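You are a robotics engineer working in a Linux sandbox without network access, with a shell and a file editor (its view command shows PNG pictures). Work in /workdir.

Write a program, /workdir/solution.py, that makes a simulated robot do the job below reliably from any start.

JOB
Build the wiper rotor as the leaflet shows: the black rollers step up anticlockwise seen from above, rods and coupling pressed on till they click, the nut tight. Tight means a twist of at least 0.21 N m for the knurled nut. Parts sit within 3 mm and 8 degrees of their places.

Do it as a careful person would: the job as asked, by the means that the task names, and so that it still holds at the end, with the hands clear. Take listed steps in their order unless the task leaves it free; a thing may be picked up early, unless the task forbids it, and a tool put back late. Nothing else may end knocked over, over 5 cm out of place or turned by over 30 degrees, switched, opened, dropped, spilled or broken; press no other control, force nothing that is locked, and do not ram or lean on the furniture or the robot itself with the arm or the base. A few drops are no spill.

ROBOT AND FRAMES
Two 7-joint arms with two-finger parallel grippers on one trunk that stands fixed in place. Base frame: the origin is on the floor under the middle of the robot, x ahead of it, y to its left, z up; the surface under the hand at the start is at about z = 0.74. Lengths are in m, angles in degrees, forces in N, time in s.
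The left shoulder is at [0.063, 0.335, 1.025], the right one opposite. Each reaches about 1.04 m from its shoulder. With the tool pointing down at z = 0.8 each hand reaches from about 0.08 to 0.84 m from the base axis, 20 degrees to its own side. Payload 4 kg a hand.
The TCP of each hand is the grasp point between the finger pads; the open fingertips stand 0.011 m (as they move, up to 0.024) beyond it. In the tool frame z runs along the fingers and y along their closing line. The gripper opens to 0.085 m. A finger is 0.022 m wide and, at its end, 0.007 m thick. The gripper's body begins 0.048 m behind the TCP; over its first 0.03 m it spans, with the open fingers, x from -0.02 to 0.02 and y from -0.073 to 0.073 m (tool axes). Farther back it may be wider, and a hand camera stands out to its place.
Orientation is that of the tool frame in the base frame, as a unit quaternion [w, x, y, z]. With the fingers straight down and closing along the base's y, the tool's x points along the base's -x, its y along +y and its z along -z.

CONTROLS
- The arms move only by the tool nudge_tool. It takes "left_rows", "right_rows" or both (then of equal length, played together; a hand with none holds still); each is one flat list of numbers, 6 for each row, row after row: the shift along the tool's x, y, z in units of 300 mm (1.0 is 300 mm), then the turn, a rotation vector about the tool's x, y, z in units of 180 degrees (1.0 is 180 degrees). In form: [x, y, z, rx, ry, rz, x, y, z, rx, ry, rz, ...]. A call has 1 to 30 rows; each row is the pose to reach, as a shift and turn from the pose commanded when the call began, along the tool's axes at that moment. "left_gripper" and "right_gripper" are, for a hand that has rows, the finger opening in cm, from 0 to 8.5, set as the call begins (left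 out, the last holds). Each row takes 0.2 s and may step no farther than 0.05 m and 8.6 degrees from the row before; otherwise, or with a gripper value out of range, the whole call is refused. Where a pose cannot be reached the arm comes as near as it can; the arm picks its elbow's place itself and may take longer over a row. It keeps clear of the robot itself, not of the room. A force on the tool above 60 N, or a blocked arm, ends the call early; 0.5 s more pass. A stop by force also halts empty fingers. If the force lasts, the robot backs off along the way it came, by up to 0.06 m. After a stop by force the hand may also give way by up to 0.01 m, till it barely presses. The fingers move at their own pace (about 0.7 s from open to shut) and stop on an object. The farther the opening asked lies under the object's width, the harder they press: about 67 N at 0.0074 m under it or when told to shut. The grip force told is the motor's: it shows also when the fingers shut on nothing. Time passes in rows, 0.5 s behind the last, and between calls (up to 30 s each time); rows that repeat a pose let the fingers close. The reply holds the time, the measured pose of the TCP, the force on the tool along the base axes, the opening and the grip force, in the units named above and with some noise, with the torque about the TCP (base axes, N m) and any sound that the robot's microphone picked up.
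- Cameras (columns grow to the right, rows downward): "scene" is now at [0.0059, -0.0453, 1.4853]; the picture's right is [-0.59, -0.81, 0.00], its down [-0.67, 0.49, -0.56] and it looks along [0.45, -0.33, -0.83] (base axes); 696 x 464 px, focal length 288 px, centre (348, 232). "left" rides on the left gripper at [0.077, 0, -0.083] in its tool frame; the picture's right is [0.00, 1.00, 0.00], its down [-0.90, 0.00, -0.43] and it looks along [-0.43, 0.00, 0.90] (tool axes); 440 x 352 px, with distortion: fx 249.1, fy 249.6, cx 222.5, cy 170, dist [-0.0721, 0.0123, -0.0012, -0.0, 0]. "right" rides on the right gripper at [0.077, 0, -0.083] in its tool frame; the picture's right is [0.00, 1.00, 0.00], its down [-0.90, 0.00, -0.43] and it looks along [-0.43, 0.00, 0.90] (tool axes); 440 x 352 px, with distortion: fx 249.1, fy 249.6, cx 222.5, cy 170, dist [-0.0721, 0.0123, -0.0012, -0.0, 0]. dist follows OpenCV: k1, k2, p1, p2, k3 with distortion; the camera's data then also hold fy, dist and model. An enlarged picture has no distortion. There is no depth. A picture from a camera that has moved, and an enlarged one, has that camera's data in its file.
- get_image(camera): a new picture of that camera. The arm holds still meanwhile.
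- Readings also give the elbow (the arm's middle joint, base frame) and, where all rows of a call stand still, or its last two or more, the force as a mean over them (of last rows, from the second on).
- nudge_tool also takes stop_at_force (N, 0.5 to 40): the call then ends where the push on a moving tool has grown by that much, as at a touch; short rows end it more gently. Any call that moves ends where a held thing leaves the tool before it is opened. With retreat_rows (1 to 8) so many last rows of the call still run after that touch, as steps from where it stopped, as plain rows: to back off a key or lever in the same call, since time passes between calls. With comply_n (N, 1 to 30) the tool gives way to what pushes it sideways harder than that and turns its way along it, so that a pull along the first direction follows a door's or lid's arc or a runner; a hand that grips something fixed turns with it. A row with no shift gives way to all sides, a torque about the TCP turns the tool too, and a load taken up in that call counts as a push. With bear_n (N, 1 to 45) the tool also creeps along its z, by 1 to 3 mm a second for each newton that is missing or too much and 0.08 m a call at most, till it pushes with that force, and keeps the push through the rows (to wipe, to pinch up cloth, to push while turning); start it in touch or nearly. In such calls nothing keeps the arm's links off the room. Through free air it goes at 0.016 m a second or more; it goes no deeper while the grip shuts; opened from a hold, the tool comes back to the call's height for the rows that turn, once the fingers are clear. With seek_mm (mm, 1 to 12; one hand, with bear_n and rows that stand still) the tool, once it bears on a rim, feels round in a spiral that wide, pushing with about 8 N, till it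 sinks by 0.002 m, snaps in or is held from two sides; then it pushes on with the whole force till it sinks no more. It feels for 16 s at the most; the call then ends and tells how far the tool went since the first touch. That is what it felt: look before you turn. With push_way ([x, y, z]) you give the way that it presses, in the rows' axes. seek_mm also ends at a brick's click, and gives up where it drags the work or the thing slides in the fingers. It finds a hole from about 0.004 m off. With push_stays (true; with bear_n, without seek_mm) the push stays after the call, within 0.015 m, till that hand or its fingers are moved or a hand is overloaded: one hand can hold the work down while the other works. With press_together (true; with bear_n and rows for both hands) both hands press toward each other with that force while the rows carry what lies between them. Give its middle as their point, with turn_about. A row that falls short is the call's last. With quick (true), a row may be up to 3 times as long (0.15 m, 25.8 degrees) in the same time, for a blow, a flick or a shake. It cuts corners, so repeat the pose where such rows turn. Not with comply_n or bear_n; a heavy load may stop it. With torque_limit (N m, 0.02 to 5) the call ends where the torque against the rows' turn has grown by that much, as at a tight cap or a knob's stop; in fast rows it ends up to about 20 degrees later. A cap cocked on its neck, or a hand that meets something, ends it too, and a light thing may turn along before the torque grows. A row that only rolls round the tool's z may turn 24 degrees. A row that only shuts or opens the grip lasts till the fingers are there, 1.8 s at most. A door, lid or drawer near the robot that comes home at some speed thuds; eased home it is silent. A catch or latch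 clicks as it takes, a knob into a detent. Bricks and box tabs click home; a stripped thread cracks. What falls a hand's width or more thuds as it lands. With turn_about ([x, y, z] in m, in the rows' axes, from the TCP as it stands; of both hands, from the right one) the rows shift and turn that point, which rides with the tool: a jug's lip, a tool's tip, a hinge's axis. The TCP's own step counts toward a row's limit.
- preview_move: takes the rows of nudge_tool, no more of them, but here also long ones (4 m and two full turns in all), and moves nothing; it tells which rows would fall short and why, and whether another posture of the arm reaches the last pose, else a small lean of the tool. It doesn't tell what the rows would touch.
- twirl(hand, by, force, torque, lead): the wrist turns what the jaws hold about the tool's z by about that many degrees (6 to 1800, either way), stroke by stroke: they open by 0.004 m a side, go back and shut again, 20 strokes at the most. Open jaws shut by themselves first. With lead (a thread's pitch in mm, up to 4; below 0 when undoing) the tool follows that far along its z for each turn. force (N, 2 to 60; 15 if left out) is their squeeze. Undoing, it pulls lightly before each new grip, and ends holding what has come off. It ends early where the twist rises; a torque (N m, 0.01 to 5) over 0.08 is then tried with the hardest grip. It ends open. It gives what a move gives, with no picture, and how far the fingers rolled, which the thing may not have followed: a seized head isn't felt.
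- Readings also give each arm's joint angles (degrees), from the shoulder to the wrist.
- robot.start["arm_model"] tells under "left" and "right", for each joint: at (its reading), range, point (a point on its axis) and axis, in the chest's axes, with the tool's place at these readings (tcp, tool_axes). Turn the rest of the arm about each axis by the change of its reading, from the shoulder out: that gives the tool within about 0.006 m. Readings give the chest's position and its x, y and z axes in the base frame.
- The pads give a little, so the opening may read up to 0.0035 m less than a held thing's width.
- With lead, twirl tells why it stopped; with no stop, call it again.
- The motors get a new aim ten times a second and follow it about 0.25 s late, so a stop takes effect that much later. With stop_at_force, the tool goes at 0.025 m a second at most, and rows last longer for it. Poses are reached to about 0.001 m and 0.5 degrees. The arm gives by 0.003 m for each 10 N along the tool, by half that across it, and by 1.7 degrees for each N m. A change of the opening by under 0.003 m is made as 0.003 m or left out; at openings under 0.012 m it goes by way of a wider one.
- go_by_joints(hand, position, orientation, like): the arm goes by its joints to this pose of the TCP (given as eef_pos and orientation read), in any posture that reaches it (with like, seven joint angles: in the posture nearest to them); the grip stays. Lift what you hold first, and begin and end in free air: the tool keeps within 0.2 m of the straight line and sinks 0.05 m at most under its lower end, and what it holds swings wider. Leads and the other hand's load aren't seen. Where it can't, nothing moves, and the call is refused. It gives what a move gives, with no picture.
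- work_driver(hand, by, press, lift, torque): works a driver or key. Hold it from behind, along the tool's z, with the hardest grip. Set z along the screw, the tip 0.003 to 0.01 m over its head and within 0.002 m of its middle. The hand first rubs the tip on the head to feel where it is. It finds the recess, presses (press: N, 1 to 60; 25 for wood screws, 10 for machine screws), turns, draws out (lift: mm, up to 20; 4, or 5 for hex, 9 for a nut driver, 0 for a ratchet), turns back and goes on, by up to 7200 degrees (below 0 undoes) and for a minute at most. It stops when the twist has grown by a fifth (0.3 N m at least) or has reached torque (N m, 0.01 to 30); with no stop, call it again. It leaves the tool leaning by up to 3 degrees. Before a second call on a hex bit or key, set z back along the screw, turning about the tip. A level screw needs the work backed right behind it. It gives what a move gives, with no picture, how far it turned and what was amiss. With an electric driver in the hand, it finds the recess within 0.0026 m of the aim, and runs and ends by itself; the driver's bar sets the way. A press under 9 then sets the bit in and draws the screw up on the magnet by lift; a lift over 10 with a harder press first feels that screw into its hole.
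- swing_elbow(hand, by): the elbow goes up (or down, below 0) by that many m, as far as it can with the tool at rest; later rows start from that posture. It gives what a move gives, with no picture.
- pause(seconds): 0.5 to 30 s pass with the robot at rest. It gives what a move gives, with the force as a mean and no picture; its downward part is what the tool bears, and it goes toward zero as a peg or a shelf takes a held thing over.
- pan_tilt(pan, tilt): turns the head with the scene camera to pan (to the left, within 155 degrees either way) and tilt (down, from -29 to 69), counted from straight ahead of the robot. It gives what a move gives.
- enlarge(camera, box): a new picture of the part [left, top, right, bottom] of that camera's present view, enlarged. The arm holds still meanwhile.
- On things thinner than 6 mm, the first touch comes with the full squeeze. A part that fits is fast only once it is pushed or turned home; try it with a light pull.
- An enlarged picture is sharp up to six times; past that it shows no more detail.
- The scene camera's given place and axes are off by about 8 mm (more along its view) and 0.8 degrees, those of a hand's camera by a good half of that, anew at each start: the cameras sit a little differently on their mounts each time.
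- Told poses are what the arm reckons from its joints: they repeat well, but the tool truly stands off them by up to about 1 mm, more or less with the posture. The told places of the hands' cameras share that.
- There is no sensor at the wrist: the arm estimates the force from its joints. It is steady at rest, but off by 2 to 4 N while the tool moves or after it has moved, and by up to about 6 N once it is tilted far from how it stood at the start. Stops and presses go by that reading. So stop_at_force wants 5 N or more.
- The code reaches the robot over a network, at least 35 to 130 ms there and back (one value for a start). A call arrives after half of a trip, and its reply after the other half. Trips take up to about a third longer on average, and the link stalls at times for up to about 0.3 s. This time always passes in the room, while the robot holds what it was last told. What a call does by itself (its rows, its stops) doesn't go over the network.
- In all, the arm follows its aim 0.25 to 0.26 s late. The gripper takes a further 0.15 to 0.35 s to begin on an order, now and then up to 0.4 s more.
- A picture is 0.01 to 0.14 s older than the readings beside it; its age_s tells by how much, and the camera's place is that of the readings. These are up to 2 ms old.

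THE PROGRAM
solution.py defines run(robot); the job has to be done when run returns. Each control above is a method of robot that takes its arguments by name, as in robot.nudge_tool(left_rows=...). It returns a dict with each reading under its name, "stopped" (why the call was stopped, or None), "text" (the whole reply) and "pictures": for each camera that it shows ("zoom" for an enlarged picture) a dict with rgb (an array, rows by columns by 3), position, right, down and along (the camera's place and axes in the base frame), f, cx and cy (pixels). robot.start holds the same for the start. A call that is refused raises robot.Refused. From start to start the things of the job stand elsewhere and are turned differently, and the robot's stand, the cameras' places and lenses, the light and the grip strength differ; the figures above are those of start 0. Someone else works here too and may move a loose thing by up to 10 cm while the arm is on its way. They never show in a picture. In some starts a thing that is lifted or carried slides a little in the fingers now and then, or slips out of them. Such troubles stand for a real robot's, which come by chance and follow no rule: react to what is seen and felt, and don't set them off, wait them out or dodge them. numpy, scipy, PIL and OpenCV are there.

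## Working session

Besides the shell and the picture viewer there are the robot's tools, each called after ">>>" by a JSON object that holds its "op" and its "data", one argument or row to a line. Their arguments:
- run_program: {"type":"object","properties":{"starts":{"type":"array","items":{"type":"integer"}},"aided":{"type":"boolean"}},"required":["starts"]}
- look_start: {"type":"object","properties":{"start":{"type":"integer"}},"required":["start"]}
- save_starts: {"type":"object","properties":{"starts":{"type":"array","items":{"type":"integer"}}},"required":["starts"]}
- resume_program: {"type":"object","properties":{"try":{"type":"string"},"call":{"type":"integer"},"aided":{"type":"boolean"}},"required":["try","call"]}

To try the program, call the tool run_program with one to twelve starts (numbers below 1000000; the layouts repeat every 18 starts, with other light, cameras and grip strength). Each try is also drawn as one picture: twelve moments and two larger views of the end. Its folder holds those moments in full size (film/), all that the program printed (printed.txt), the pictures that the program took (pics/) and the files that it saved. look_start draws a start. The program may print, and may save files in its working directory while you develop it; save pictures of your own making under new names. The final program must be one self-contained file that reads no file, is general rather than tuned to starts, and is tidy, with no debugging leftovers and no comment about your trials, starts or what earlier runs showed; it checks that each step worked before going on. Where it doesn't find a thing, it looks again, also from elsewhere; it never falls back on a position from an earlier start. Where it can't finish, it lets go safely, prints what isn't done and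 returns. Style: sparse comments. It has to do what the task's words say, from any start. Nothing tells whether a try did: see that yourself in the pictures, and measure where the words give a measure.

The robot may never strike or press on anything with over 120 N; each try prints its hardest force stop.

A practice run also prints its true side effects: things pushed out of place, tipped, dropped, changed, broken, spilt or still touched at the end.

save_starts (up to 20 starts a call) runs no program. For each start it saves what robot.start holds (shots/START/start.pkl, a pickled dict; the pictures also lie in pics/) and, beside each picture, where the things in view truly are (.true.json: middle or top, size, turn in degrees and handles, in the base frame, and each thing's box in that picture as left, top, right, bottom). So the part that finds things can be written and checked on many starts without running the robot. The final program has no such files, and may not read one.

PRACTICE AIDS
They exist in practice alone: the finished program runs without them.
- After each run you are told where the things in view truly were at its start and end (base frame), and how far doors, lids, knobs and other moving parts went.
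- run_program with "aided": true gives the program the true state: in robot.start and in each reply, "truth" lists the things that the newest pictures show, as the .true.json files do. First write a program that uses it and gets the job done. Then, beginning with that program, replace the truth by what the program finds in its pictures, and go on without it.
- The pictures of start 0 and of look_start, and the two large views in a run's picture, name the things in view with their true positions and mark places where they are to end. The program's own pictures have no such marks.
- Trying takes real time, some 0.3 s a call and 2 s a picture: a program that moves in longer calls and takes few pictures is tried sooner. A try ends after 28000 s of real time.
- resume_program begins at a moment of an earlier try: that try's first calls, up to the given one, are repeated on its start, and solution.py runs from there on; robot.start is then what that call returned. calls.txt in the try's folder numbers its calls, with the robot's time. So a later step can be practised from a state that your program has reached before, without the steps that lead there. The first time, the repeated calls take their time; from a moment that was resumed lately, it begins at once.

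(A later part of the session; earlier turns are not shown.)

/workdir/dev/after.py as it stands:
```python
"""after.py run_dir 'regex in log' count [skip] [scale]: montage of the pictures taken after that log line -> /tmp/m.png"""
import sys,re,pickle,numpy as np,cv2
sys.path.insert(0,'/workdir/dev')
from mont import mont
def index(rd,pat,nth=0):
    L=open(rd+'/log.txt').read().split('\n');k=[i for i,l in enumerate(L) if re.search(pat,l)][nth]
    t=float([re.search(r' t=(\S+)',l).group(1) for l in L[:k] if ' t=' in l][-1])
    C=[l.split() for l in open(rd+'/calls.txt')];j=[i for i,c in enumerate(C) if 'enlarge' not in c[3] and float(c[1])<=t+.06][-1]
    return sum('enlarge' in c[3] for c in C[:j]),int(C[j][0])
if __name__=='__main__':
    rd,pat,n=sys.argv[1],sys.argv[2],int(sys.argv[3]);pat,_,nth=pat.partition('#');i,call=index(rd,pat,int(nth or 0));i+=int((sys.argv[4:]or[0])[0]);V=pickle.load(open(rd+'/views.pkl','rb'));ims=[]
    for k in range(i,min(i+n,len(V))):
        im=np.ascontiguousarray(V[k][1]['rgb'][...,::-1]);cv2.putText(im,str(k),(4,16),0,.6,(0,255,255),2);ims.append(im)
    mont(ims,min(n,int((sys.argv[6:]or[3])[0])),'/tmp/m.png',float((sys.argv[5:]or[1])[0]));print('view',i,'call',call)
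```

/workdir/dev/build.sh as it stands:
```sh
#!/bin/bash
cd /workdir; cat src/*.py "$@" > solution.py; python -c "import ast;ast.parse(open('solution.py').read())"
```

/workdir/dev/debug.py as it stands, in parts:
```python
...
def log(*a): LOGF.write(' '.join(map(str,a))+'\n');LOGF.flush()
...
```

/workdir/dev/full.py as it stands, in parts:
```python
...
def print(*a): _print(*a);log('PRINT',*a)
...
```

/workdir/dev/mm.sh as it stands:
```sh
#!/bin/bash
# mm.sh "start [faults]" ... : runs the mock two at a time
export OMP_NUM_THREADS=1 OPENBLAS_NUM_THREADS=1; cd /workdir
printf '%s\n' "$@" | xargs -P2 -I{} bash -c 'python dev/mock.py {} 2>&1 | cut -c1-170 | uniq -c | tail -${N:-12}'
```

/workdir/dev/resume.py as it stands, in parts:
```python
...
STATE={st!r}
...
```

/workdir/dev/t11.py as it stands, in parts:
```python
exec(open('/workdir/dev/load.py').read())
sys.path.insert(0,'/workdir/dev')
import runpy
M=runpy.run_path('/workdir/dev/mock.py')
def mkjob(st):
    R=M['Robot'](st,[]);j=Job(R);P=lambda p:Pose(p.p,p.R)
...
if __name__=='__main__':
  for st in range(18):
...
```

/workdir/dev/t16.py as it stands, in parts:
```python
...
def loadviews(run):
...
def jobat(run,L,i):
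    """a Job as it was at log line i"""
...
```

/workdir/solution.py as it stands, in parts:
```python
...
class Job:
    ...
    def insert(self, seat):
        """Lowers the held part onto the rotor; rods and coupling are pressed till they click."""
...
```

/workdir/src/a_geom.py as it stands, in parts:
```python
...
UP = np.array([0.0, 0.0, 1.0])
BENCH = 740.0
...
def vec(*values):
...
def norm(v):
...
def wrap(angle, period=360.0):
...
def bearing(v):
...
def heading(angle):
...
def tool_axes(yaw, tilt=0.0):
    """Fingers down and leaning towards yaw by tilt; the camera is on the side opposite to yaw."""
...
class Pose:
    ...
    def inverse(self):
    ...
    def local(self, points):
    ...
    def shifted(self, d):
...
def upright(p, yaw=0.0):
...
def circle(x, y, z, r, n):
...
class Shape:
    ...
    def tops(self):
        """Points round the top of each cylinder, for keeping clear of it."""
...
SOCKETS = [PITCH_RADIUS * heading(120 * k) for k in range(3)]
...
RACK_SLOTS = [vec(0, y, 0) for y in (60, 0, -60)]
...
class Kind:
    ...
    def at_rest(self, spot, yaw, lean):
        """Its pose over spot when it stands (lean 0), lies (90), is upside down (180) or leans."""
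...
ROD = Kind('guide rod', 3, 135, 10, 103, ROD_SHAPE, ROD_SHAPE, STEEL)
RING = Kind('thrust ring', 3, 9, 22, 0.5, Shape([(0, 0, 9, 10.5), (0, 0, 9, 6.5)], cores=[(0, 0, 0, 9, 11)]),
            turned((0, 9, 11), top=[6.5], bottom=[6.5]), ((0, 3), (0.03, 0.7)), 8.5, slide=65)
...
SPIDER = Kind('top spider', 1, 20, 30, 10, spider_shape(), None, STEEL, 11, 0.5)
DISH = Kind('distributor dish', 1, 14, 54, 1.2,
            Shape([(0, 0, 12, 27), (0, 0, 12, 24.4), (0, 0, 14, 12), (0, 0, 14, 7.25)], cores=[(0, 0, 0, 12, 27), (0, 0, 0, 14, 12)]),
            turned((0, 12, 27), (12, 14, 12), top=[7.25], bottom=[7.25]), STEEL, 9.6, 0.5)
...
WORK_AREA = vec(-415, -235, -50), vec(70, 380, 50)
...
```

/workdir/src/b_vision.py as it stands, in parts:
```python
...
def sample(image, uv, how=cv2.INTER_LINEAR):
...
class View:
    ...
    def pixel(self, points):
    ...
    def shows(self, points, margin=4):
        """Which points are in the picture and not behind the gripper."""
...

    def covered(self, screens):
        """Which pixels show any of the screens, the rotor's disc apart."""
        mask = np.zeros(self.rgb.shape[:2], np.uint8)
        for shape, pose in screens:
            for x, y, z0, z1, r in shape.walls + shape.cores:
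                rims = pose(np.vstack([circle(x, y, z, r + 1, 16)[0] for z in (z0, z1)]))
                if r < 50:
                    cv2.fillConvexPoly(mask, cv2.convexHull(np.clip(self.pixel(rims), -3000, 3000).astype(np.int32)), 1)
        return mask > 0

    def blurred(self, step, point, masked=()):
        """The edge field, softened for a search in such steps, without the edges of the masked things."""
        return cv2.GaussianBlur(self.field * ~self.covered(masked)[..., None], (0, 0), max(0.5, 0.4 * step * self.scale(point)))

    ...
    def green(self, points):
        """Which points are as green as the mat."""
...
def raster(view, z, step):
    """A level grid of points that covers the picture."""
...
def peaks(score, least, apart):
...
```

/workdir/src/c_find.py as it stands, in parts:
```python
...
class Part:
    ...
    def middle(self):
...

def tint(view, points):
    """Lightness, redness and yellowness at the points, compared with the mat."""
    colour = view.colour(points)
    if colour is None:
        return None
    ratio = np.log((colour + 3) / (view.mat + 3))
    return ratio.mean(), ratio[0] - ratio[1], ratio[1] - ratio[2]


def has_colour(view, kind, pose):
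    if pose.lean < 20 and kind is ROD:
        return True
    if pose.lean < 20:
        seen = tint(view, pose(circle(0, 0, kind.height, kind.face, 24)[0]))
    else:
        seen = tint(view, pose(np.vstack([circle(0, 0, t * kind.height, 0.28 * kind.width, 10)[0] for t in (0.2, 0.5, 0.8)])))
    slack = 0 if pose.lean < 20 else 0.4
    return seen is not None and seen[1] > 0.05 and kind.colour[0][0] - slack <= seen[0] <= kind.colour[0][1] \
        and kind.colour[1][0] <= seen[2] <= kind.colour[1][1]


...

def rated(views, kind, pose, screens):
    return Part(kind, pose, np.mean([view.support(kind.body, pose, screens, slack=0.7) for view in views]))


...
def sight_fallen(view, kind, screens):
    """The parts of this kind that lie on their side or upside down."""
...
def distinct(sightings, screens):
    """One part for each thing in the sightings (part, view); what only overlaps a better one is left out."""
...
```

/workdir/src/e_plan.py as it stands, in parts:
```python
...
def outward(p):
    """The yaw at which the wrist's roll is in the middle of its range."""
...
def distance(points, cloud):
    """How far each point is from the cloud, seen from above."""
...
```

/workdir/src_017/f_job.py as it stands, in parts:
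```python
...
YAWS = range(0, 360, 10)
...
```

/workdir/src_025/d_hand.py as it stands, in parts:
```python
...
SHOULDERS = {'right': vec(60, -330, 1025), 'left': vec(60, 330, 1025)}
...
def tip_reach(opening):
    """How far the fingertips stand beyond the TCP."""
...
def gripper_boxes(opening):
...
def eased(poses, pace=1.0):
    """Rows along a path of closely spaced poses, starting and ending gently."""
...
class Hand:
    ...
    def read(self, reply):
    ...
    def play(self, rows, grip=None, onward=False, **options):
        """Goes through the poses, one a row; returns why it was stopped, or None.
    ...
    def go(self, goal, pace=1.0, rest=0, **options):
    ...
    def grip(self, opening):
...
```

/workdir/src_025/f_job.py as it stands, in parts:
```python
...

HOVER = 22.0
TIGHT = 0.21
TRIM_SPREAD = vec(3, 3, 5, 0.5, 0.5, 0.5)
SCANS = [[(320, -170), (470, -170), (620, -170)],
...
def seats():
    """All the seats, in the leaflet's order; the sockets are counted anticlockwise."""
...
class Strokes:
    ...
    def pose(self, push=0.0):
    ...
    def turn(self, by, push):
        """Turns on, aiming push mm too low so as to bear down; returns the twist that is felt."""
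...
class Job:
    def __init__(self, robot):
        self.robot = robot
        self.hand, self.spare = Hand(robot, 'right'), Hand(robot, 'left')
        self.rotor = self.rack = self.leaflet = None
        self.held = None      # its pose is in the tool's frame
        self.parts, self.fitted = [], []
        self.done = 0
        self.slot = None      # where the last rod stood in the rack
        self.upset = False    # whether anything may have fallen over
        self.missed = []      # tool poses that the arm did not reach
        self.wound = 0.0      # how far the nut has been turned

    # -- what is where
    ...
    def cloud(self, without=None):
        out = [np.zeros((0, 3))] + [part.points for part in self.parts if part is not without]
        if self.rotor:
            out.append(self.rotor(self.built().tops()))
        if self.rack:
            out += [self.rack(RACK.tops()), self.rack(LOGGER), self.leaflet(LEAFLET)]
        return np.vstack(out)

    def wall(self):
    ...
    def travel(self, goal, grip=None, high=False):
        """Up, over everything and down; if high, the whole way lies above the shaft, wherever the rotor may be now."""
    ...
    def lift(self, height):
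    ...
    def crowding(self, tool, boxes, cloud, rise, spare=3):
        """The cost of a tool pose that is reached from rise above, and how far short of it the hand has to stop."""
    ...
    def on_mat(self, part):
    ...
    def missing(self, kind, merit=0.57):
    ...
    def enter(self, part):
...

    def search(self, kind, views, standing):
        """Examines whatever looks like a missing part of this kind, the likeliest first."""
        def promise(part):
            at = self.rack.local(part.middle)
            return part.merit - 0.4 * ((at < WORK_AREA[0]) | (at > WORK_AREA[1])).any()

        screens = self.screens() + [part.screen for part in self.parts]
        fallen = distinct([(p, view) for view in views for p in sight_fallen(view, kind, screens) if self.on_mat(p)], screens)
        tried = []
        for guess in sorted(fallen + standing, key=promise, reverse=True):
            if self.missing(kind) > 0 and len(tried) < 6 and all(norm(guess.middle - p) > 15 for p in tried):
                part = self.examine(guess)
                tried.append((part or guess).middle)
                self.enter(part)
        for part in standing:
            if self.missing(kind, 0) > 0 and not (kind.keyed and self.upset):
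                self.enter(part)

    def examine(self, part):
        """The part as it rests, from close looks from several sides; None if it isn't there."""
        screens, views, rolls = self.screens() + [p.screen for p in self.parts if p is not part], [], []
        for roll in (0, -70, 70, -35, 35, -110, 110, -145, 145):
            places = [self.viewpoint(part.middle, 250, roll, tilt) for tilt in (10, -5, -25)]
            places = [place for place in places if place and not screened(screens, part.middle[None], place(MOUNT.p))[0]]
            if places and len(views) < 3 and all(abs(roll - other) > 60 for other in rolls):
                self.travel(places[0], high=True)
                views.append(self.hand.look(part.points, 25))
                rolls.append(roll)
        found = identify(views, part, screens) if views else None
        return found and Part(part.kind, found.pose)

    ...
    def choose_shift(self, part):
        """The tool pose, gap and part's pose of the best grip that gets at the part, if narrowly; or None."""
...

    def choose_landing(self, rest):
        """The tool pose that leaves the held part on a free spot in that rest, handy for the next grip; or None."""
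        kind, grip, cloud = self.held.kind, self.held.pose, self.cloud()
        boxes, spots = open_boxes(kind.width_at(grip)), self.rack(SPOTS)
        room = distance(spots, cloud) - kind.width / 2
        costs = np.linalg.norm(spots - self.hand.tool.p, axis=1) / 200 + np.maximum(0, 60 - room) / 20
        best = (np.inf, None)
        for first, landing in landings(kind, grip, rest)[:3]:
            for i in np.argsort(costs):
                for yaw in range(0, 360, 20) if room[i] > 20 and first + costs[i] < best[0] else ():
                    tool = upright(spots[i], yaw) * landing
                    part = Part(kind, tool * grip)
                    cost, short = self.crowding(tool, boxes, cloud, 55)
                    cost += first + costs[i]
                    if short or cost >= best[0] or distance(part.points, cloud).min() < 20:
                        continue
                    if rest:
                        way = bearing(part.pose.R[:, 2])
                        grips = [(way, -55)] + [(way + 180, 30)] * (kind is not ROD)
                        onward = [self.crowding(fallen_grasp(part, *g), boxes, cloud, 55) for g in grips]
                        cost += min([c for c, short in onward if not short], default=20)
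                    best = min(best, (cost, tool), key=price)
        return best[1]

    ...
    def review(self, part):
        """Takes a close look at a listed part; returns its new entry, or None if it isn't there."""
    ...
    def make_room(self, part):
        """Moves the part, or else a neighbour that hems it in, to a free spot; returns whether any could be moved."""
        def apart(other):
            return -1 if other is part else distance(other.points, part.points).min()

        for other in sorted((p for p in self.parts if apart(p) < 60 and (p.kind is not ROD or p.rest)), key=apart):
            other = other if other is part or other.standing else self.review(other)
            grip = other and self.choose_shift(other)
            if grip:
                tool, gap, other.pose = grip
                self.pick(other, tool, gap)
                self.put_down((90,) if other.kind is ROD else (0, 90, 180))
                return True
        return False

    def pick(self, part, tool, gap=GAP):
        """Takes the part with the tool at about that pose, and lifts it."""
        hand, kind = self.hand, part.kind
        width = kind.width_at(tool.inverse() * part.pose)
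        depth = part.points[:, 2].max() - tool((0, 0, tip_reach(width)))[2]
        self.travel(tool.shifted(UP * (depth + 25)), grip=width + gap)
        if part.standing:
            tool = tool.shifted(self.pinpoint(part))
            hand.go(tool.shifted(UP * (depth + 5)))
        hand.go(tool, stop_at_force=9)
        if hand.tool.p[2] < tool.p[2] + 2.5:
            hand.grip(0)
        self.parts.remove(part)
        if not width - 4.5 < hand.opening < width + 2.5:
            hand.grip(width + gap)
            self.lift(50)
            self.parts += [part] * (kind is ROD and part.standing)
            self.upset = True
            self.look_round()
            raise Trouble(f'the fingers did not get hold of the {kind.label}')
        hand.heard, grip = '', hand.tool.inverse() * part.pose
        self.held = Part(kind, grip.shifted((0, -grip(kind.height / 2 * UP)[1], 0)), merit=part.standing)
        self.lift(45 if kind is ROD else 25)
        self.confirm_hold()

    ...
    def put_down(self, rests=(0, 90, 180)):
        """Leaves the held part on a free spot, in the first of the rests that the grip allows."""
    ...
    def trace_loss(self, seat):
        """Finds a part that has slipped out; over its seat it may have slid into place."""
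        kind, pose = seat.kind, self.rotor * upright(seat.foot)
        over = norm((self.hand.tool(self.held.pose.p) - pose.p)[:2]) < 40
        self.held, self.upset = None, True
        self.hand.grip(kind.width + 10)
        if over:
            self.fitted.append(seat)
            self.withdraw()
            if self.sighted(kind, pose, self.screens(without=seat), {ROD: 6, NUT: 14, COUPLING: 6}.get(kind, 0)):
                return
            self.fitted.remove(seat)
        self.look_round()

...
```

```bash
cd /workdir; python - <<'E'
import re
p='src/c_find.py';s=open(p).read()
s=s.replace('''def tint(view, points):
    """Lightness, redness and yellowness at the points, compared with the mat."""
    colour = view.colour(points)
    if colour is None:
        return None
    ratio = np.log((colour + 3) / (view.mat + 3))
    return ratio.mean(), ratio[0] - ratio[1], ratio[1] - ratio[2]


def has_colour(view, kind, pose):
    if pose.lean < 20 and kind is ROD:
        return True
    if pose.lean < 20:
        seen = tint(view, pose(circle(0, 0, kind.height, kind.face, 24)[0]))
    else:
        seen = tint(view, pose(np.vstack([circle(0, 0, t * kind.height, 0.28 * kind.width, 10)[0] for t in (0.2, 0.5, 0.8)])))
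    slack = 0 if pose.lean < 20 else 0.4
    return seen is not None and seen[1] > 0.05 and kind.colour[0][0] - slack <= seen[0] <= kind.colour[0][1] \\
        and kind.colour[1][0] <= seen[2] <= kind.colour[1][1]
''','''def suits(kind, colour, mat, shade=0.0):
    """Whether the colours are the part's, judged against the mat's; shade is how much darker they may be."""
    ratio = np.log((colour + 3.0) / (mat + 3))
    light, red, yellow = ratio.mean(-1), ratio[..., 0] - ratio[..., 1], ratio[..., 1] - ratio[..., 2]
    (darkest, lightest), (bluest, yellowest) = kind.colour
    return (red > 0.05) & (darkest - shade <= light) & (light <= lightest) & (bluest <= yellow) & (yellow <= yellowest)


def has_colour(view, kind, pose):
    if pose.lean < 20 and kind is ROD:
        return True
    rims = [(1, kind.face)] if pose.lean < 20 else [(t, 0.28 * kind.width) for t in (0.2, 0.5, 0.8)]
    colour = view.colour(pose(np.vstack([circle(0, 0, t * kind.height, r, 24)[0] for t, r in rims])))
    return colour is not None and suits(kind, colour, view.mat, 0 if pose.lean < 20 else 0.4)
''')
s=s.replace('''def rated(views''','''def blotches(view, kind, screens):
    """Rough guesses at a part that is half hidden or on the disc: blobs of its colour that nothing known accounts for."""
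    points = raster(view, BENCH + 18, 2)
    uv, blob = view.pixel(points), kind.width / 8
    odd = view.shows(points) & ~view.green(points) & suits(kind, sample(view.rgb, uv), view.mat)
    scores = []
    for widest in (50, 100):
        field = (odd & (sample(view.covered(screens, widest), uv) == 0)).astype(np.float32)
        scores.append(cv2.GaussianBlur(field, (0, 0), blob) - 1.3 * cv2.GaussianBlur(field, (0, 0), 4 * blob))
    score = np.max(scores, axis=0)
    return [Part(kind, kind.at_rest(vec(*points[i, j, :2], BENCH), 0, 90), score[i, j] / 2) for i, j in peaks(score, 0.2, 15)]


def rated(views''')
open(p,'w').write(s)
p='src/b_vision.py';s=open(p).read()
s=s.replace('''    def covered(self, screens):
        """Which pixels show any of the screens, the rotor's disc apart."""''','''    def covered(self, screens, widest=50):
        """1 where a pixel shows any of the screens; cylinders of a wider radius, like the disc, don't count."""''')
s=s.replace("                if r < 50:\n","                if r < widest:\n").replace("        return mask > 0\n","        return mask\n")
s=s.replace("self.field * ~self.covered(masked)[..., None]","self.field * (1 - self.covered(masked))[..., None]")
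open(p,'w').write(s)
E
cat dev/load.py; for r in 025_start25 026_start14 026_start2 026_start9 026_start11 026_start8 026_start6 026_start10; do echo "#### $r"; grep -nE "^(DROP|==|PRINT LOST|  stock|TRUTH)" runs/$r/log.txt | grep -B9 -m2 "LOST" | cut -c1-150 | grep -v "  stock" | tail -8; done; grep -nE "^(==|PRINT|  stock|  round|  examine)" runs/025_start25/log.txt | cut -c1-200| sed -n 8,24p
```

```text
import glob,pickle,json,sys,time
for _f in sorted(glob.glob('/workdir/src/*.py')): exec(open(_f).read())
sys.path.insert(0,'/workdir/dev')
from mont import mont
np.set_printoptions(precision=2,suppress=True,linewidth=200)
def truth(s):
    th={}
    for c in ['scene','left','right']:
        for t in json.load(open(f'/workdir/shots/{s%18}/pics/000_{c}.true.json'))['things']: th[(t['name'],tuple(t['centre']))]=t
    return list(th.values())
def draw(v,items,k=1):
    im=cv2.resize(v.rgb[...,::-1],None,fx=k,fy=k,interpolation=cv2.INTER_CUBIC)
    for shape,pose in items:
        X,_=v.outline(shape,pose)
        for u in (v.pixel(pose(X))+.5)*k-.5:
            cv2.circle(im,tuple(np.round(u*16).astype(int)),10,(0,0,255),-1,cv2.LINE_AA,4)
    return im
#### 025_start25
#### 026_start14
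428:TRUTH ('thrust ring', 446, -72, 756) {'size': [0.022, 0.022, 0.009], 'yaw': -96.0, 'tilt': 0, 'foot_top_z': [0.752, 0.761]}
475:TRUTH ('thrust ring', 358, -52, 765) {'size': [0.022, 0.022, 0.009], 'yaw': 98.0, 'tilt': 0, 'foot_top_z': [0.76, 0.769]}
477:== thrust ring on rod C cpu 128
519:PRINT LOST thrust ring on rod C
#### 026_start2
1321:== distributor dish cpu 350
1336:DROP distributor dish [ 558.6 -222.7  959.8] rel rotor [-91.6 -89.  220.4]
1341:TRUTH ('distributor dish', 525, -151, 756) {'size': [0.054, 0.054, 0.014], 'yaw': -8.0, 'tilt': 21, 'foot_top_z': [0.736, 0.776]}
1827:PRINT LOST distributor dish
#### 026_start9
2109:PRINT LOST black roller in layer 3 of rod C
--
2287:== knurled nut cpu 882
2306:DROP knurled nut [ 718.1 -314.7  826.9] rel rotor [-146.3 -157.7   86.3]
3123:PRINT LOST knurled nut
#### 026_start11
1213:TRUTH ('long roller', 525, -45, 758) {'size': [0.026, 0.026, 0.036], 'yaw': 12.0, 'tilt': 180, 'foot_top_z': [0.74, 0.776]}
1239:== black roller in layer 3 of rod C cpu 372
1254:DROP black roller [ 523.  -204.5  970.8] rel rotor [-18.5 -14.3 230.4]
1719:PRINT LOST black roller in layer 3 of rod C
1720:== top spider cpu 610
1733:DROP top spider [ 401.5 -436.1  860.2] rel rotor [-276.4   23.2  120.2]
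1890:PRINT LOST top spider
#### 026_start8
1188:DROP white roller [ 643.2 -101.3  983.8] rel rotor [ 14.8  40.4 241.6]
1192:TRUTH ('long roller', 177, 72, 59) {'size': [0.026, 0.026, 0.036], 'yaw': -51.0, 'tilt': 90, 'foot_top_z': [0.043, 0.074]}
1376:PRINT LOST white roller in layer 3 of rod B
--
1528:TRUTH ('top spider', 587, -193, 750) {'size': [0.098, 0.088, 0.02], 'yaw': -38.0, 'tilt': 0, 'foot_top_z': [0.74, 0.76]}
1714:== distributor dish cpu 739
1742:== knurled nut cpu 740
1936:PRINT LOST knurled nut
#### 026_start6
769:PRINT LOST guide rod C
#### 026_start10
71:== guide rod B cpu 15
99:== guide rod C cpu 16
113:DROP guide rod [ 698.9 -271.5  970.2] rel rotor [-114.  -182.3  230. ]
361:PRINT LOST guide rod C
125:  stock True trim [-1.8 -1.  -7.6  0.  -0.4 -0.2] distr(490,-165,1.0) knurl(504,-278,1.0) thrus(623,-155,1.0) thrus(358,109,1.0) thrus(656,-1,1.0) white(404,50,1.0) white(426,-76,1.0) white(585,-2
132:  stock True trim [-1.8 -1.  -7.6  0.  -0.4 -0.2] distr(490,-165,1.0) top s(290,-10,1.0) knurl(504,-278,1.0) thrus(623,-155,1.0) coupl(343,-334,1.0) thrus(359,108,1.0) white(500,51,1.0) white(404,
169:  examine thrust ring 0 [655.7  -1.3 744.5] 1.00 views 42 45 -> (0, array([655.4,  -2.9, 743.7]), 139, 0)
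170:  round distr0(490,-165,1.0) top s0(290,-10,1.0) knurl0(504,-278,1.0) thrus0(623,-155,1.0) coupl0(343,-334,1.0) thrus0(359,108,1.0) white0(500,51,1.0) white0(404,49,1.0) white0(551,47,1.0) white0(
197:== thrust ring on rod B cpu 54
211:PRINT thrust ring on rod B: the move was cut short
217:  stock False trim [-1.8 -1.  -7.6  0.  -0.4 -0.2] distr(489,-165,1.0) knurl(505,-278,1.0) thrus(359,110,1.0) white(426,-76,1.0) white(404,49,1.0) white(585,-260,1.0) white(550,48,1.0) white(499,5
224:  stock False trim [-1.8 -1.  -7.6  0.  -0.4 -0.2] distr(489,-165,1.0) top s(290,-10,1.0) knurl(505,-278,1.0) coupl(343,-333,1.0) white(500,50,1.0) thrus(359,110,1.0) white(426,-76,1.0) white(551,
245:  round distr0(489,-165,1.0) top s0(290,-10,1.0) knurl0(505,-278,1.0) coupl0(343,-333,1.0) white0(500,50,1.0) thrus0(359,110,1.0) white0(426,-76,1.0) white0(551,47,1.0) white0(405,49,1.0) white0(6
272:== thrust ring on rod C cpu 94
277:  stock False trim [-1.8 -1.  -7.6  0.  -0.4 -0.2] distr(490,-165,1.0) knurl(504,-278,1.0) white(426,-76,1.0) white(404,50,1.0) white(551,48,1.0) white(586,-260,1.0) white(500,51,1.0) white(624,71
284:  stock False trim [-1.8 -1.  -7.6  0.  -0.4 -0.2] distr(490,-165,1.0) top s(290,-10,1.0) knurl(504,-278,1.0) coupl(343,-333,1.0) white(500,51,1.0) white(405,49,1.0) white(551,47,1.0) white(426,-7
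298:  round distr0(490,-165,1.0) top s0(290,-10,1.0) knurl0(504,-278,1.0) coupl0(343,-333,1.0) white0(500,51,1.0) white0(405,49,1.0) white0(551,47,1.0) white0(426,-77,1.0) white0(624,71,1.0) white0(58
299:PRINT thrust ring on rod C: no thrust ring is to be had
303:  stock False trim [-1.8 -1.  -7.6  0.  -0.4 -0.2] distr(490,-165,1.0) knurl(504,-278,1.0) white(426,-76,1.0) white(550,47,1.0) white(585,-259,1.0) white(403,49,1.0) white(624,71,1.0) white(499,51
310:  stock False trim [-1.8 -1.  -7.6  0.  -0.4 -0.2] distr(489,-165,1.0) top s(290,-10,1.0) knurl(504,-278,1.0) coupl(342,-333,1.0) white(500,51,1.0) white(426,-76,1.0) white(404,49,1.0) white(551,4
327:  round distr0(489,-165,1.0) top s0(290,-10,1.0) knurl0(504,-278,1.0) coupl0(342,-333,1.0) white0(500,51,1.0) white0(426,-76,1.0) white0(404,49,1.0) white0(551,47,1.0) white0(586,-259,1.0) white0(
```

```bash
cd /workdir; python - <<'E'
p='src/f_job.py';s=open(p).read()
a=s.index("    def search(self, kind, views, standing):");b=s.index("    def examine(self, part):")
s=s[:a]+'''    def guesses(self, kind, views, standing):
        """Whatever looks like a missing part of this kind, the likeliest first."""
        def in_area(part):
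            at = self.rack.local(part.middle)
            return (at > WORK_AREA[0]).all() and (at < WORK_AREA[1]).all()

        screens = self.screens() + [part.screen for part in self.parts]
        found = distinct([(p, view) for view in views for p in sight_fallen(view, kind, screens) if self.on_mat(p)], screens)
        if kind is not ROD:
            found += [p for view in views for p in blotches(view, kind, screens) if self.on_mat(p) and in_area(p)]
        elif self.lost is not None:
            found.append(Part(ROD, upright(self.lost), 0.6))
        return sorted(found + standing, key=lambda part: -part.merit - 0.4 * in_area(part))

    def search(self, kind, views, standing):
        tried = []
        for guess in self.guesses(kind, views, standing):
            if self.missing(kind) > 0 and len(tried) < 8 and all(norm(guess.middle - p) > 20 for p in tried):
                part = self.examine(guess)
                tried.append((part or guess).middle)
                self.enter(part)
        for part in standing:
            if self.missing(kind, 0) > 0 and not (kind.keyed and self.upset):
                self.enter(part)

'''+s[b:]
s=s.replace('''        self.slot = None      # where the last rod stood in the rack
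''','''        self.slot = None      # where the last rod stood
        self.lost = None      # the spot over which a part last slipped out
''').replace('''        self.missed = []      # tool poses that the arm did not reach
''','''        self.missed = []      # tool poses that the arm did not reach
        self.bumps = []       # where the fingertips came down on something unknown
''')
s=s.replace('''        over = norm((self.hand.tool(self.held.pose.p) - pose.p)[:2]) < 40
        self.held, self.upset = None, True
        self.hand.grip(kind.width + 10)
        if over:''','''        self.lost = vec(*self.hand.tool(self.held.pose.p)[:2], BENCH)
        self.held, self.upset = None, True
        self.hand.grip(kind.width + 10)
        if norm(self.lost - pose.p * (1, 1, 0) - BENCH * UP) < 40:''')
s=s.replace("norm(self.lost - pose.p * (1, 1, 0) - BENCH * UP) < 40","norm((self.lost - pose.p)[:2]) < 40")
s=s.replace("out = [np.zeros((0, 3))] + [part.points","out = [np.zeros((0, 3))] + self.bumps + [part.points")
open(p,'w').write(s)
E
cat > dev/t18.py <<'E'
"""guesses for the part lost in a logged look_round: t18.py run:regex:kind:x:y ..."""
exec(open('/workdir/dev/t16.py').read().split("if __name__")[0])
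def roundat(run,pat,nth=0):
    run='/workdir/runs/'+run;L=open(run+'/log.txt').read().split('\n');i=[k for k,l in enumerate(L) if re.search(pat,l)][nth]
    r=[k for k in range(i,len(L)) if L[k].startswith('  round')][0];e=[k for k in range(i,r) if L[k].startswith('  stock')][-1]
    t=float([re.search(r' t=(\S+)',l).group(1) for l in L[:e] if ' t=' in l][-1])
    C=[l.split() for l in open(run+'/calls.txt')];c=[k for k,x in enumerate(C) if 'enlarge' not in x[3] and float(x[1])<=t+.06][-1]
    n=sum('enlarge' in x[3] for x in C[:c])+2;views=loadviews(run)(n-18,n);j,name=jobat(run,L,i)
    j.parts=[p for p in j.parts if p.kind is ROD and not p.rest and j.done<3 and p.pose.p[1]<j.slot[1]-70]+[Part(K5[a],upright((float(x),float(y),BENCH))) for a,x,y in re.findall(r'([a-z][a-z ]{4})0\((-?\d+),(-?\d+),',L[r]) if a!='guide']
    return j,views,n
if __name__=='__main__':
  for arg in sys.argv[1:]:
    run,pat,k,x,y=arg.split(':');pat,_,nth=pat.partition('#');j,views,n=roundat(run,pat,int(nth or 0));kind=K5[k];t0=time.time();tried=[]
    for g in j.guesses(kind,views,[]):
        if all(norm(g.middle-p.middle)>20 for p in tried): tried.append(g)
    print(run,k,n,'%.0fs'%(time.time()-t0),len(tried),' '.join('%s(%d,%d %.2f)'%('*'*bool(norm(g.middle[:2]-(float(x),float(y)))<24),*g.middle[:2],g.merit) for g in tried[:12]))
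E
for r in 026_start9 026_start8 026_start14; do grep -nE "^(DROP|PRINT|  examine)" runs/$r/log.txt | grep -B7 LOST | cut -c1-170 | tail -9; done
python dev/t18.py '025_start25:^== thrust ring on rod C:thrus:565:-61' '026_start14:^== thrust ring on rod C:thrus:446:-72' '026_start2:^DROP distrib:distr:525:-151' '026_start9:^DROP knurled:knurl:780:-330'  '026_start11:^DROP black#-1:black:500:-200'
```

```text
--
2950:  examine knurled nut 90 [503.9  48.  755.9] 1.00 views 572 575 -> None
2984:  examine knurled nut 90 [268.   47.7 756. ] 0.80 views 575 578 -> None
3018:  examine knurled nut 90 [290.6  47.9 755.9] 0.79 views 578 581 -> None
3052:  examine knurled nut 90 [551.5  48.  755.9] 0.70 views 581 584 -> None
3086:  examine knurled nut 90 [572.4  48.2 756. ] 0.64 views 584 587 -> None
3120:  examine knurled nut 90 [337.   48.3 755.9] 0.63 views 587 590 -> None
3122:PRINT knurled nut no knurled nut is to be had
3123:PRINT LOST knurled nut
--
1823:  examine knurled nut 90 [ 567.1 -482.2  756.1] 1.00 views 362 363 -> (90, array([ 566.6, -481.8,  756.4]), 152, 90)
1836:  examine knurled nut 90 [ 566.6 -481.8  756.4] 1.00 views 363 364 -> (90, array([ 566.6, -482.1,  756.4]), 152, 90)
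1838:PRINT knurled nut no knurled nut is to be had
1850:  examine knurled nut 90 [ 566.6 -482.1  756.4] 1.00 views 364 365 -> (90, array([ 566.6, -482. ,  756.4]), 152, 90)
1920:  examine knurled nut 90 [ 566.5 -482.3  756. ] 1.00 views 383 384 -> (90, array([ 566.8, -481.8,  756.3]), 152, 90)
1933:  examine knurled nut 90 [ 566.8 -481.8  756.3] 1.00 views 384 385 -> (90, array([ 566.8, -481.9,  756.4]), 152, 90)
1935:PRINT knurled nut no knurled nut is to be had
1936:PRINT LOST knurled nut
313:  examine guide rod 90 [467.1  -5.7 744.9] 1.00 views 70 73 -> (90, array([467.6,  -2.6, 745. ]), 116, 90)
321:  examine guide rod 90 [467.6  -2.6 745. ] 1.00 views 73 76 -> (90, array([467.4,  -3.1, 744.4]), 116, 90)
344:  examine guide rod 90 [ 523.7 -225.9  745. ] 1.00 views 76 79 -> (90, array([ 526.1, -225.6,  744.4]), 100, 90)
424:DROP thrust ring [364.5 -56.5 970.3] rel rotor [-19.3  29.7 230.7]
425:PRINT thrust ring on rod B the move was cut short
503:PRINT thrust ring on rod C no thrust ring is to be had
518:PRINT thrust ring on rod C no thrust ring is to be had
519:PRINT LOST thrust ring on rod C
025_start25 thrus 90 7s 5 *(569,-65 0.21) (520,133 0.13) (474,135 0.12) (546,131 0.12) (397,131 0.11)
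026_start14 thrus 131 7s 3 (328,131 0.26) *(445,-75 0.26) (477,131 0.23)
026_start2 distr 279 16s 8 *(526,-152 1.00) (713,-284 0.52) (559,-57 0.30) (534,-127 0.29) *(517,-158 0.28) (603,-106 0.28) (600,-127 0.18) (517,-98 0.15)
026_start9 knurl 500 13s 8 (330,48 0.95) (585,47 0.95) (268,47 0.80) (706,-286 0.28) (288,126 0.63) (540,47 0.62) (491,48 0.62) (455,47 0.56)
026_start11 black 251 8s 22 (661,250 0.90) (372,246 0.89) (491,-255 0.33) (488,-139 0.33) (543,-160 0.29) (626,-332 0.28) (479,-215 0.27) (544,-186 0.26) (561,-201 0.26) (178,-463 0.65) *(523,-206 0.25) *(493,-181 0.24)
```

```bash
cd /workdir; python - <<'E'
p='src/f_job.py';s=open(p).read()
s=s.replace('''    def choose_landing(self, rest):''','''    def choose_drag(self, part):
        """The tool poses between which the shut fingertips, set on the part's top, draw it into the open; or None."""
        points, cloud, best = part.points, self.cloud(without=part), (np.inf, None)
        top = points[points[:, 2] > points[:, 2].max() - 1].mean(0)
        beside = cloud[cloud[:, 2] > points[:, 2].min() + 4]
        boxes = gripper_boxes(0) + [[2], [-2]]

        def room(way):
            path = part.middle + np.linspace(5, DRAG, 6)[:, None] * way
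            return np.minimum(distance(path, beside), path[:, 1] - self.wall() + 10).mean()

        way = max(map(heading, YAWS), key=room)
        for yaw, tilt, ahead in product(YAWS, range(-45, 46, 15), (0, min(0.3 * part.kind.width, 6))):
            R = tool_axes(yaw, tilt)
            start = Pose(top + ahead * way - R @ (11 * np.sign(tilt), 0, tip_reach(0)), R)
            path = start, start.shifted(DRAG * way)
            costs, shorts = zip(*(self.crowding(tool, boxes, cloud, 30) for tool in path))
            best = min(best, (np.inf if any(shorts) else sum(costs) + ahead + abs(tilt) / 30, path), key=price)
        return best[1]

    def choose_landing(self, rest):''')
s=s.replace('''                self.put_down((90,) if other.kind is ROD else (0, 90, 180))
                return True
        return False
''','''                self.put_down((90,) if other.kind is ROD else (0, 90, 180))
                return True
        return (part.kind is not ROD or part.rest) and self.drag(part)

    def drag(self, part):
        """Draws a part that cannot be gripped out from where it is; returns whether there is a way to."""
        hand, path = self.hand, self.choose_drag(part)
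        if not path:
            return False
        start, end = path
        self.travel(start.shifted(30 * UP), grip=0)
        hand.go(start.shifted(-9 * UP), stop_at_force=6)
        press = (max(hand.tool.p[2], start.p[2]) - 4 - start.p[2]) * UP
        hand.play(eased([hand.tool, start.shifted(press), end.shifted(press)], 0.15))
        self.lift(40)
        part.pose, self.upset, self.bumps = part.pose.shifted(0.7 * (end.p - start.p)), True, []
        self.review(part)
        return True
''')
s=s.replace('''        """Moves the part, or else a neighbour that hems it in, to a free spot; returns whether any could be moved."""''',
'''        """Moves the part, or else a neighbour that hems it in, to a freer spot; returns whether any could be moved."""''')
s=s.replace('''        if hand.tool.p[2] < tool.p[2] + 2.5:
            hand.grip(0)
        self.parts.remove(part)''','''        if hand.tool.p[2] < tool.p[2] + 2.5:
            hand.grip(0)
        else:
            self.bumps += [hand.tool((0, side * (hand.opening / 2 + 4), tip_reach(hand.opening) - 3)) for side in (-1, 1)]
        self.parts.remove(part)''')
s=s.replace('''        hand.heard, grip = '', hand.tool.inverse() * part.pose
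''','''        hand.heard, self.bumps, grip = '', [], hand.tool.inverse() * part.pose
''')
s=s.replace('''HOVER = 22.0
''','''HOVER = 22.0
DRAG = 30.0
''')
open(p,'w').write(s)
E
python - <<'E'
exec(open('/workdir/dev/load.py').read())
for t in (-30,30):
    R=tool_axes(0,t);print(t,R,[(R@(x,0,24))[2] for x in(-11,11)])
E
grep -n "grip or\|opening or" src/f_job.py
```

```text
-30 [[-0.87  0.   -0.5 ]
 [ 0.    1.    0.  ]
 [ 0.5   0.   -0.87]] [np.float64(-26.284609690826528), np.float64(-15.28460969082653)]
30 [[-0.87  0.    0.5 ]
 [ 0.    1.    0.  ]
 [-0.5   0.   -0.87]] [np.float64(-15.28460969082653), np.float64(-26.284609690826528)]
136:        room = self.boxes(grip or 0), self.cloud(), self.wall(), self.above_shaft(goal).p[2] if high else 0
139:        if norm(first.p - hand.tool.p) > 3 or abs((grip or hand.opening) - hand.opening) > 3:
```

```bash
cd /workdir; python - <<'E'
p='src/f_job.py';s=open(p).read()
s=s.replace('''        self.travel(start.shifted(30 * UP), grip=0)
''','''        hand.grip(0)
        self.travel(start.shifted(30 * UP))
''')
open(p,'w').write(s)
E
cat > dev/t19.py <<'E'
"""Monte Carlo: a part ends on the disc or by the wall; shift or drag?"""
exec(open('/workdir/dev/t11.py').read().split("if __name__")[0])
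rng=np.random.default_rng(int(sys.argv[1]));S=seats();tally={}
def solid(p): return p.pose(np.vstack([p.kind.shape.tops()*(1,1,t) for t in np.linspace(0,1,12 if p.kind is ROD else 4)]))
for n in range(int(sys.argv[2])):
    st=rng.integers(18);j=mkjob(st);k=rng.integers(3,19);seat=S[k];kind=seat.kind;mode=sys.argv[3]
    if kind is SPIDER or kind is DISH and mode=='disc': continue
    for s in S[:k+1]:
        src=min((p for p in j.parts if p.kind is s.kind),key=lambda p:norm(p.pose.p-j.rotor.p));j.parts.remove(src)
    j.fitted=S[:k];j.slot=j.rack(RACK_SLOTS[2]);rest=90 if rng.random()<(.1 if kind is RING else .6) else 0
    if mode=='disc':
        obst=j.rotor(np.vstack([circle(0,0,0,r,60)[0] for r in(5,14)]+[circle(*s,r,40)[0] for s in SOCKETS for r in (4,11+2*(k>6))]))
        for _ in range(1000):
            part=Part(kind,kind.at_rest(j.rotor(rng.uniform(20,56)*heading(rng.uniform(0,360))+12*UP),rng.uniform(0,360),rest))
            if distance(solid(part),obst).min()>1 and distance(part.middle[None],obst)[0]>kind.width/2: break
    else:
        part=Part(kind,kind.at_rest(j.rack((rng.uniform(-400,100),-200,0)),rng.uniform(0,360),rest));part.pose=part.pose.shifted((0,j.rack.p[1]-250-solid(part)[:,1].min(),0))
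    j.parts.append(part);way=[];t0=time.time();p0=part.middle
    for _ in range(3):
        if j.choose_shift(part): way.append('shift');break
        d=j.choose_drag(part)
        if not d: way.append('FAIL');break
        part.pose=part.pose.shifted(.8*(d[1].p-d[0].p));way.append('drag')
        if norm((part.middle-j.rotor.p)[:2])>62: part.pose=part.pose.shifted((BENCH-part.points[:,2].min())*UP)
    key=' '.join(way);tally[key]=tally.get(key,0)+1
    if way[-1]!='shift': print(st,k,kind.label,rest,p0[:2].round(),'rotor %.0f'%norm((p0-j.rotor.p)[:2]),'dir %.0f'%wrap(bearing(p0-j.rotor.p)-outward(p0)),'reach %.0f'%norm((p0-SHOULDERS['right'])[:2]),key,'%.0fs'%(time.time()-t0),flush=True)
print(tally)
E
export OMP_NUM_THREADS=1; (timeout 500 python dev/t19.py 1 70 disc > /tmp/a.txt &  timeout 500 python dev/t19.py 2 40 wall > /tmp/b.txt; wait); cat /tmp/a.txt /tmp/b.txt
```

```text
8 11 white roller 0 [ 714. -105.] rotor 35 dir -176 reach 692 FAIL 10s
16 17 knurled nut 90 [618. -79.] rotor 32 dir -164 reach 612 FAIL 4s
14 5 thrust ring 0 [396. -84.] rotor 27 dir 44 reach 416 FAIL 6s
6 11 white roller 90 [549.  23.] rotor 39 dir -161 reach 603 FAIL 3s
0 14 black roller 0 [ 375. -450.] rotor 55 dir 77 reach 337 FAIL 4s
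2 4 thrust ring 0 [ 592. -104.] rotor 28 dir 139 reach 578 FAIL 8s
3 5 thrust ring 0 [ 455. -292.] rotor 39 dir 36 reach 397 FAIL 5s
10 11 white roller 90 [605. -93.] rotor 34 dir 165 reach 594 FAIL 4s
1 8 white roller 90 [767. -96.] rotor 53 dir -148 reach 745 FAIL 2s
0 3 thrust ring 0 [ 371. -436.] rotor 47 dir 61 reach 328 FAIL 2s
8 10 black roller 90 [ 720. -112.] rotor 38 dir 172 reach 695 FAIL 3s
0 18 coupling 90 [ 381. -442.] rotor 46 dir 77 reach 340 FAIL 2s
{'FAIL': 12, 'drag drag shift': 7, 'shift': 31, 'drag shift': 13}
6 12 white roller 0 [ 419. -482.] rotor 485 dir 100 reach 390 FAIL 1s
10 7 white roller 0 [ 606. -482.] rotor 386 dir 111 reach 567 FAIL 1s
13 9 white roller 0 [ 536. -582.] rotor 430 dir 120 reach 539 FAIL 1s
17 8 white roller 0 [ 560. -532.] rotor 391 dir 116 reach 540 FAIL 1s
12 4 thrust ring 0 [ 376. -584.] rotor 475 dir 107 reach 406 FAIL 1s
9 13 white roller 0 [ 597. -582.] rotor 452 dir 114 reach 594 FAIL 1s
4 4 thrust ring 90 [ 676. -533.] rotor 340 dir 129 reach 649 FAIL 0s
14 12 white roller 0 [ 429. -482.] rotor 426 dir 116 reach 399 FAIL 1s
17 5 thrust ring 0 [ 627. -534.] rotor 403 dir 123 reach 602 FAIL 1s
1 3 thrust ring 0 [ 425. -534.] rotor 504 dir 81 reach 418 FAIL 1s
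9 10 black roller 0 [ 527. -582.] rotor 459 dir 108 reach 531 FAIL 1s
0 12 white roller 0 [ 478. -532.] rotor 147 dir 145 reach 465 FAIL 1s
9 6 black roller 0 [ 553. -582.] rotor 455 dir 110 reach 553 FAIL 1s
14 7 white roller 0 [ 617. -482.] rotor 478 dir 132 reach 578 FAIL 1s
14 3 thrust ring 0 [ 448. -484.] rotor 430 dir 118 reach 417 FAIL 1s
4 3 thrust ring 0 [ 508. -534.] rotor 323 dir 106 reach 492 FAIL 1s
11 3 thrust ring 0 [ 330. -484.] rotor 354 dir 88 reach 311 FAIL 1s
13 7 white roller 0 [ 468. -582.] rotor 432 dir 115 reach 479 FAIL 1s
12 4 thrust ring 0 [ 503. -584.] rotor 444 dir 114 reach 511 FAIL 1s
6 17 knurled nut 90 [ 682. -481.] rotor 497 dir 122 reach 640 FAIL 0s
0 17 knurled nut 0 [ 328. -529.] rotor 148 dir 95 reach 333 FAIL 1s
3 10 black roller 0 [ 384. -482.] rotor 239 dir 90 reach 358 FAIL 1s
{'shift': 15, 'FAIL': 22, 'drag shift': 1}
```

```bash
cd /workdir; python - <<'E'
p='src/f_job.py';s=open(p).read()
old=s[s.index("        for yaw, tilt, ahead in product(YAWS, range(-45, 46, 15)"):s.index("    def choose_landing(self, rest):")]
new='''        for ahead, side, tilt, yaw in product((0, 0.3 * part.kind.width), (0, -20, 20), range(-45, 46, 15), YAWS):
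            R, cost = tool_axes(yaw, tilt) @ turn([side, 0, 0]), ahead + abs(side) / 10 + abs(tilt) / 30
            start = Pose(top + ahead * way - R @ (11 * np.sign(tilt), 7 * np.sign(side), tip_reach(0)), R)
            path = start, start.shifted(DRAG * way)
            for tool in path:
                more, short = self.crowding(tool, boxes, cloud, 30, spare=0) if cost < best[0] else (0, 0)
                cost += np.inf if short else more
            best = min(best, (cost, path), key=price)
        return best[1]

'''
s=s.replace(old,new);open(p,'w').write(s)
E
python - <<'E'
exec(open('/workdir/dev/load.py').read())
R=tool_axes(0,30)@turn([20,0,0]);print([(x,y,round((R@(x,y,24))[2],1)) for x in(-11,11) for y in (-7,7)])
E
export OMP_NUM_THREADS=1; (timeout 500 python dev/t19.py 1 70 disc > /tmp/a.txt &  timeout 500 python dev/t19.py 2 40 wall > /tmp/b.txt; wait); cat /tmp/a.txt /tmp/b.txt
```

```text
[(-11, -7, np.float64(-12.0)), (-11, 7, np.float64(-16.1)), (11, -7, np.float64(-23.0)), (11, 7, np.float64(-27.1))]
8 11 white roller 0 [ 714. -105.] rotor 35 dir -176 reach 692 FAIL 12s
16 17 knurled nut 90 [618. -79.] rotor 32 dir -164 reach 612 FAIL 5s
0 14 black roller 0 [ 375. -450.] rotor 55 dir 77 reach 337 FAIL 5s
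3 5 thrust ring 0 [ 455. -292.] rotor 39 dir 36 reach 397 FAIL 5s
10 11 white roller 90 [605. -93.] rotor 34 dir 165 reach 594 FAIL 6s
0 3 thrust ring 0 [ 371. -436.] rotor 47 dir 61 reach 328 FAIL 3s
8 10 black roller 90 [ 720. -112.] rotor 38 dir 172 reach 695 FAIL 4s
0 18 coupling 90 [ 381. -442.] rotor 46 dir 77 reach 340 FAIL 2s
{'FAIL': 8, 'drag drag shift': 9, 'shift': 31, 'drag shift': 15}
12 4 thrust ring 0 [ 376. -584.] rotor 475 dir 107 reach 406 FAIL 1s
4 4 thrust ring 90 [ 676. -533.] rotor 340 dir 129 reach 649 FAIL 0s
17 5 thrust ring 0 [ 627. -534.] rotor 403 dir 123 reach 602 FAIL 1s
1 3 thrust ring 0 [ 425. -534.] rotor 504 dir 81 reach 418 FAIL 1s
14 3 thrust ring 0 [ 448. -484.] rotor 430 dir 118 reach 417 FAIL 1s
4 3 thrust ring 0 [ 508. -534.] rotor 323 dir 106 reach 492 FAIL 1s
11 3 thrust ring 0 [ 330. -484.] rotor 354 dir 88 reach 311 FAIL 1s
12 4 thrust ring 0 [ 503. -584.] rotor 444 dir 114 reach 511 FAIL 1s
0 17 knurled nut 0 [ 328. -529.] rotor 148 dir 95 reach 333 FAIL 1s
{'shift': 15, 'drag shift': 14, 'FAIL': 9}
```

```bash
cd /workdir
cat > dev/redrop.py <<'E'
"""redrop.py run_dir 'regex#nth' : builds solution.py to carry on just after that logged loss, to the end of that step (+ N more)."""
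import sys,re,subprocess,os,numpy as np
sys.path.insert(0,'/workdir/dev')
from after import index
rd,pat=sys.argv[1:3];pat,_,nth=pat.partition('#');nth=int(nth or 0);more=int((sys.argv[3:]or[0])[0])
L=open(rd+'/log.txt').read().split('\n');k=[i for i,l in enumerate(L) if re.search(pat,l)][nth]
s=[i for i in range(k) if L[i].startswith('== ')][-1];step=L[s][3:].split(' cpu')[0]
p=[re.search(r'fit pinpoint \[(.*?)\]',l) for l in L[s:k]];p=[float(v) for v in [x for x in p if x][-1][1].split()]
open('/tmp/hook.py','w').write(f'''
UNTIL=STATE['done']+1+{more}
_prep0=_prep
def _prep(self):
    _prep0(self);part=min(self.parts,key=lambda q:norm(q.pose.p-{p}));self.parts.remove(part)
    if part.kind is ROD: self.slot=part.pose.p
    self.held=Part(part.kind,Pose((0,0,part.kind.pinch+22),turn([0,180,0])))
''')
subprocess.run(['python','/workdir/dev/resume.py',rd,step,'/tmp/hook.py']);print('USE CALL',index(rd,pat,nth)[1],step)
E
dev/build.sh dev/debug.py dev/full.py; dev/mm.sh 9 '4 drop2 drop13' '2 drop19 flip' '6 slot1 seat3'
```

```text
      1 The nut took a twist of about 0.33 N m.
      1 The rotor is built.
      1 MOCK end 9 on 19 / 19 t 818 jumps 91 calls 467 pics 155 real 118
      1 MOCK slip guide rod [ 622. -211.  745.]
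      1 guide rod B: the move was cut short
      1 MOCK slip black roller [ 563. -106.  753.]
      1 black roller in layer 2 of rod B: the move was cut short
      1 The nut took a twist of about 0.37 N m.
      1 The rotor is built.
      1 MOCK end 4 on 19 / 19 t 1082 jumps 137 calls 554 pics 216 real 195
      1 The nut took a twist of about 0.27 N m.
      1 MOCK slip coupling [ 556. -333.  762.]
      1 coupling: the move was cut short
      1 The rotor is built.
      1 MOCK end 2 on 19 / 19 t 958 jumps 120 calls 519 pics 183 real 186
      1 MOCK drop guide rod 15.000000000000114
      1 MOCK slide guide rod [ 725. -185.  740.]
      1 guide rod A: the guide rod has left the fingers
      1 MOCK slide guide rod [491. -36. 744.]
      1 guide rod B: the move was cut short
      1 The nut took a twist of about 0.44 N m.
      1 The rotor is built.
      1 MOCK end 6 on 19 / 19 t 895 jumps 106 calls 494 pics 192 real 155
```

```bash
cd /workdir; echo "UNTIL=6" > /tmp/u.py; python dev/resume.py runs/025_start25 'thrust ring on rod C' /tmp/u.py | cut -c1-200
```

```text
call 214 clock 392.1 [('distributor dish', [490, -165, 740]), ('top spider', [291, -10, 740]), ('knurled nut', [505, -279, 740]), ('coupling', [343, -334, 740]), ('white roller', [500, 51, 740]), ('wh
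```

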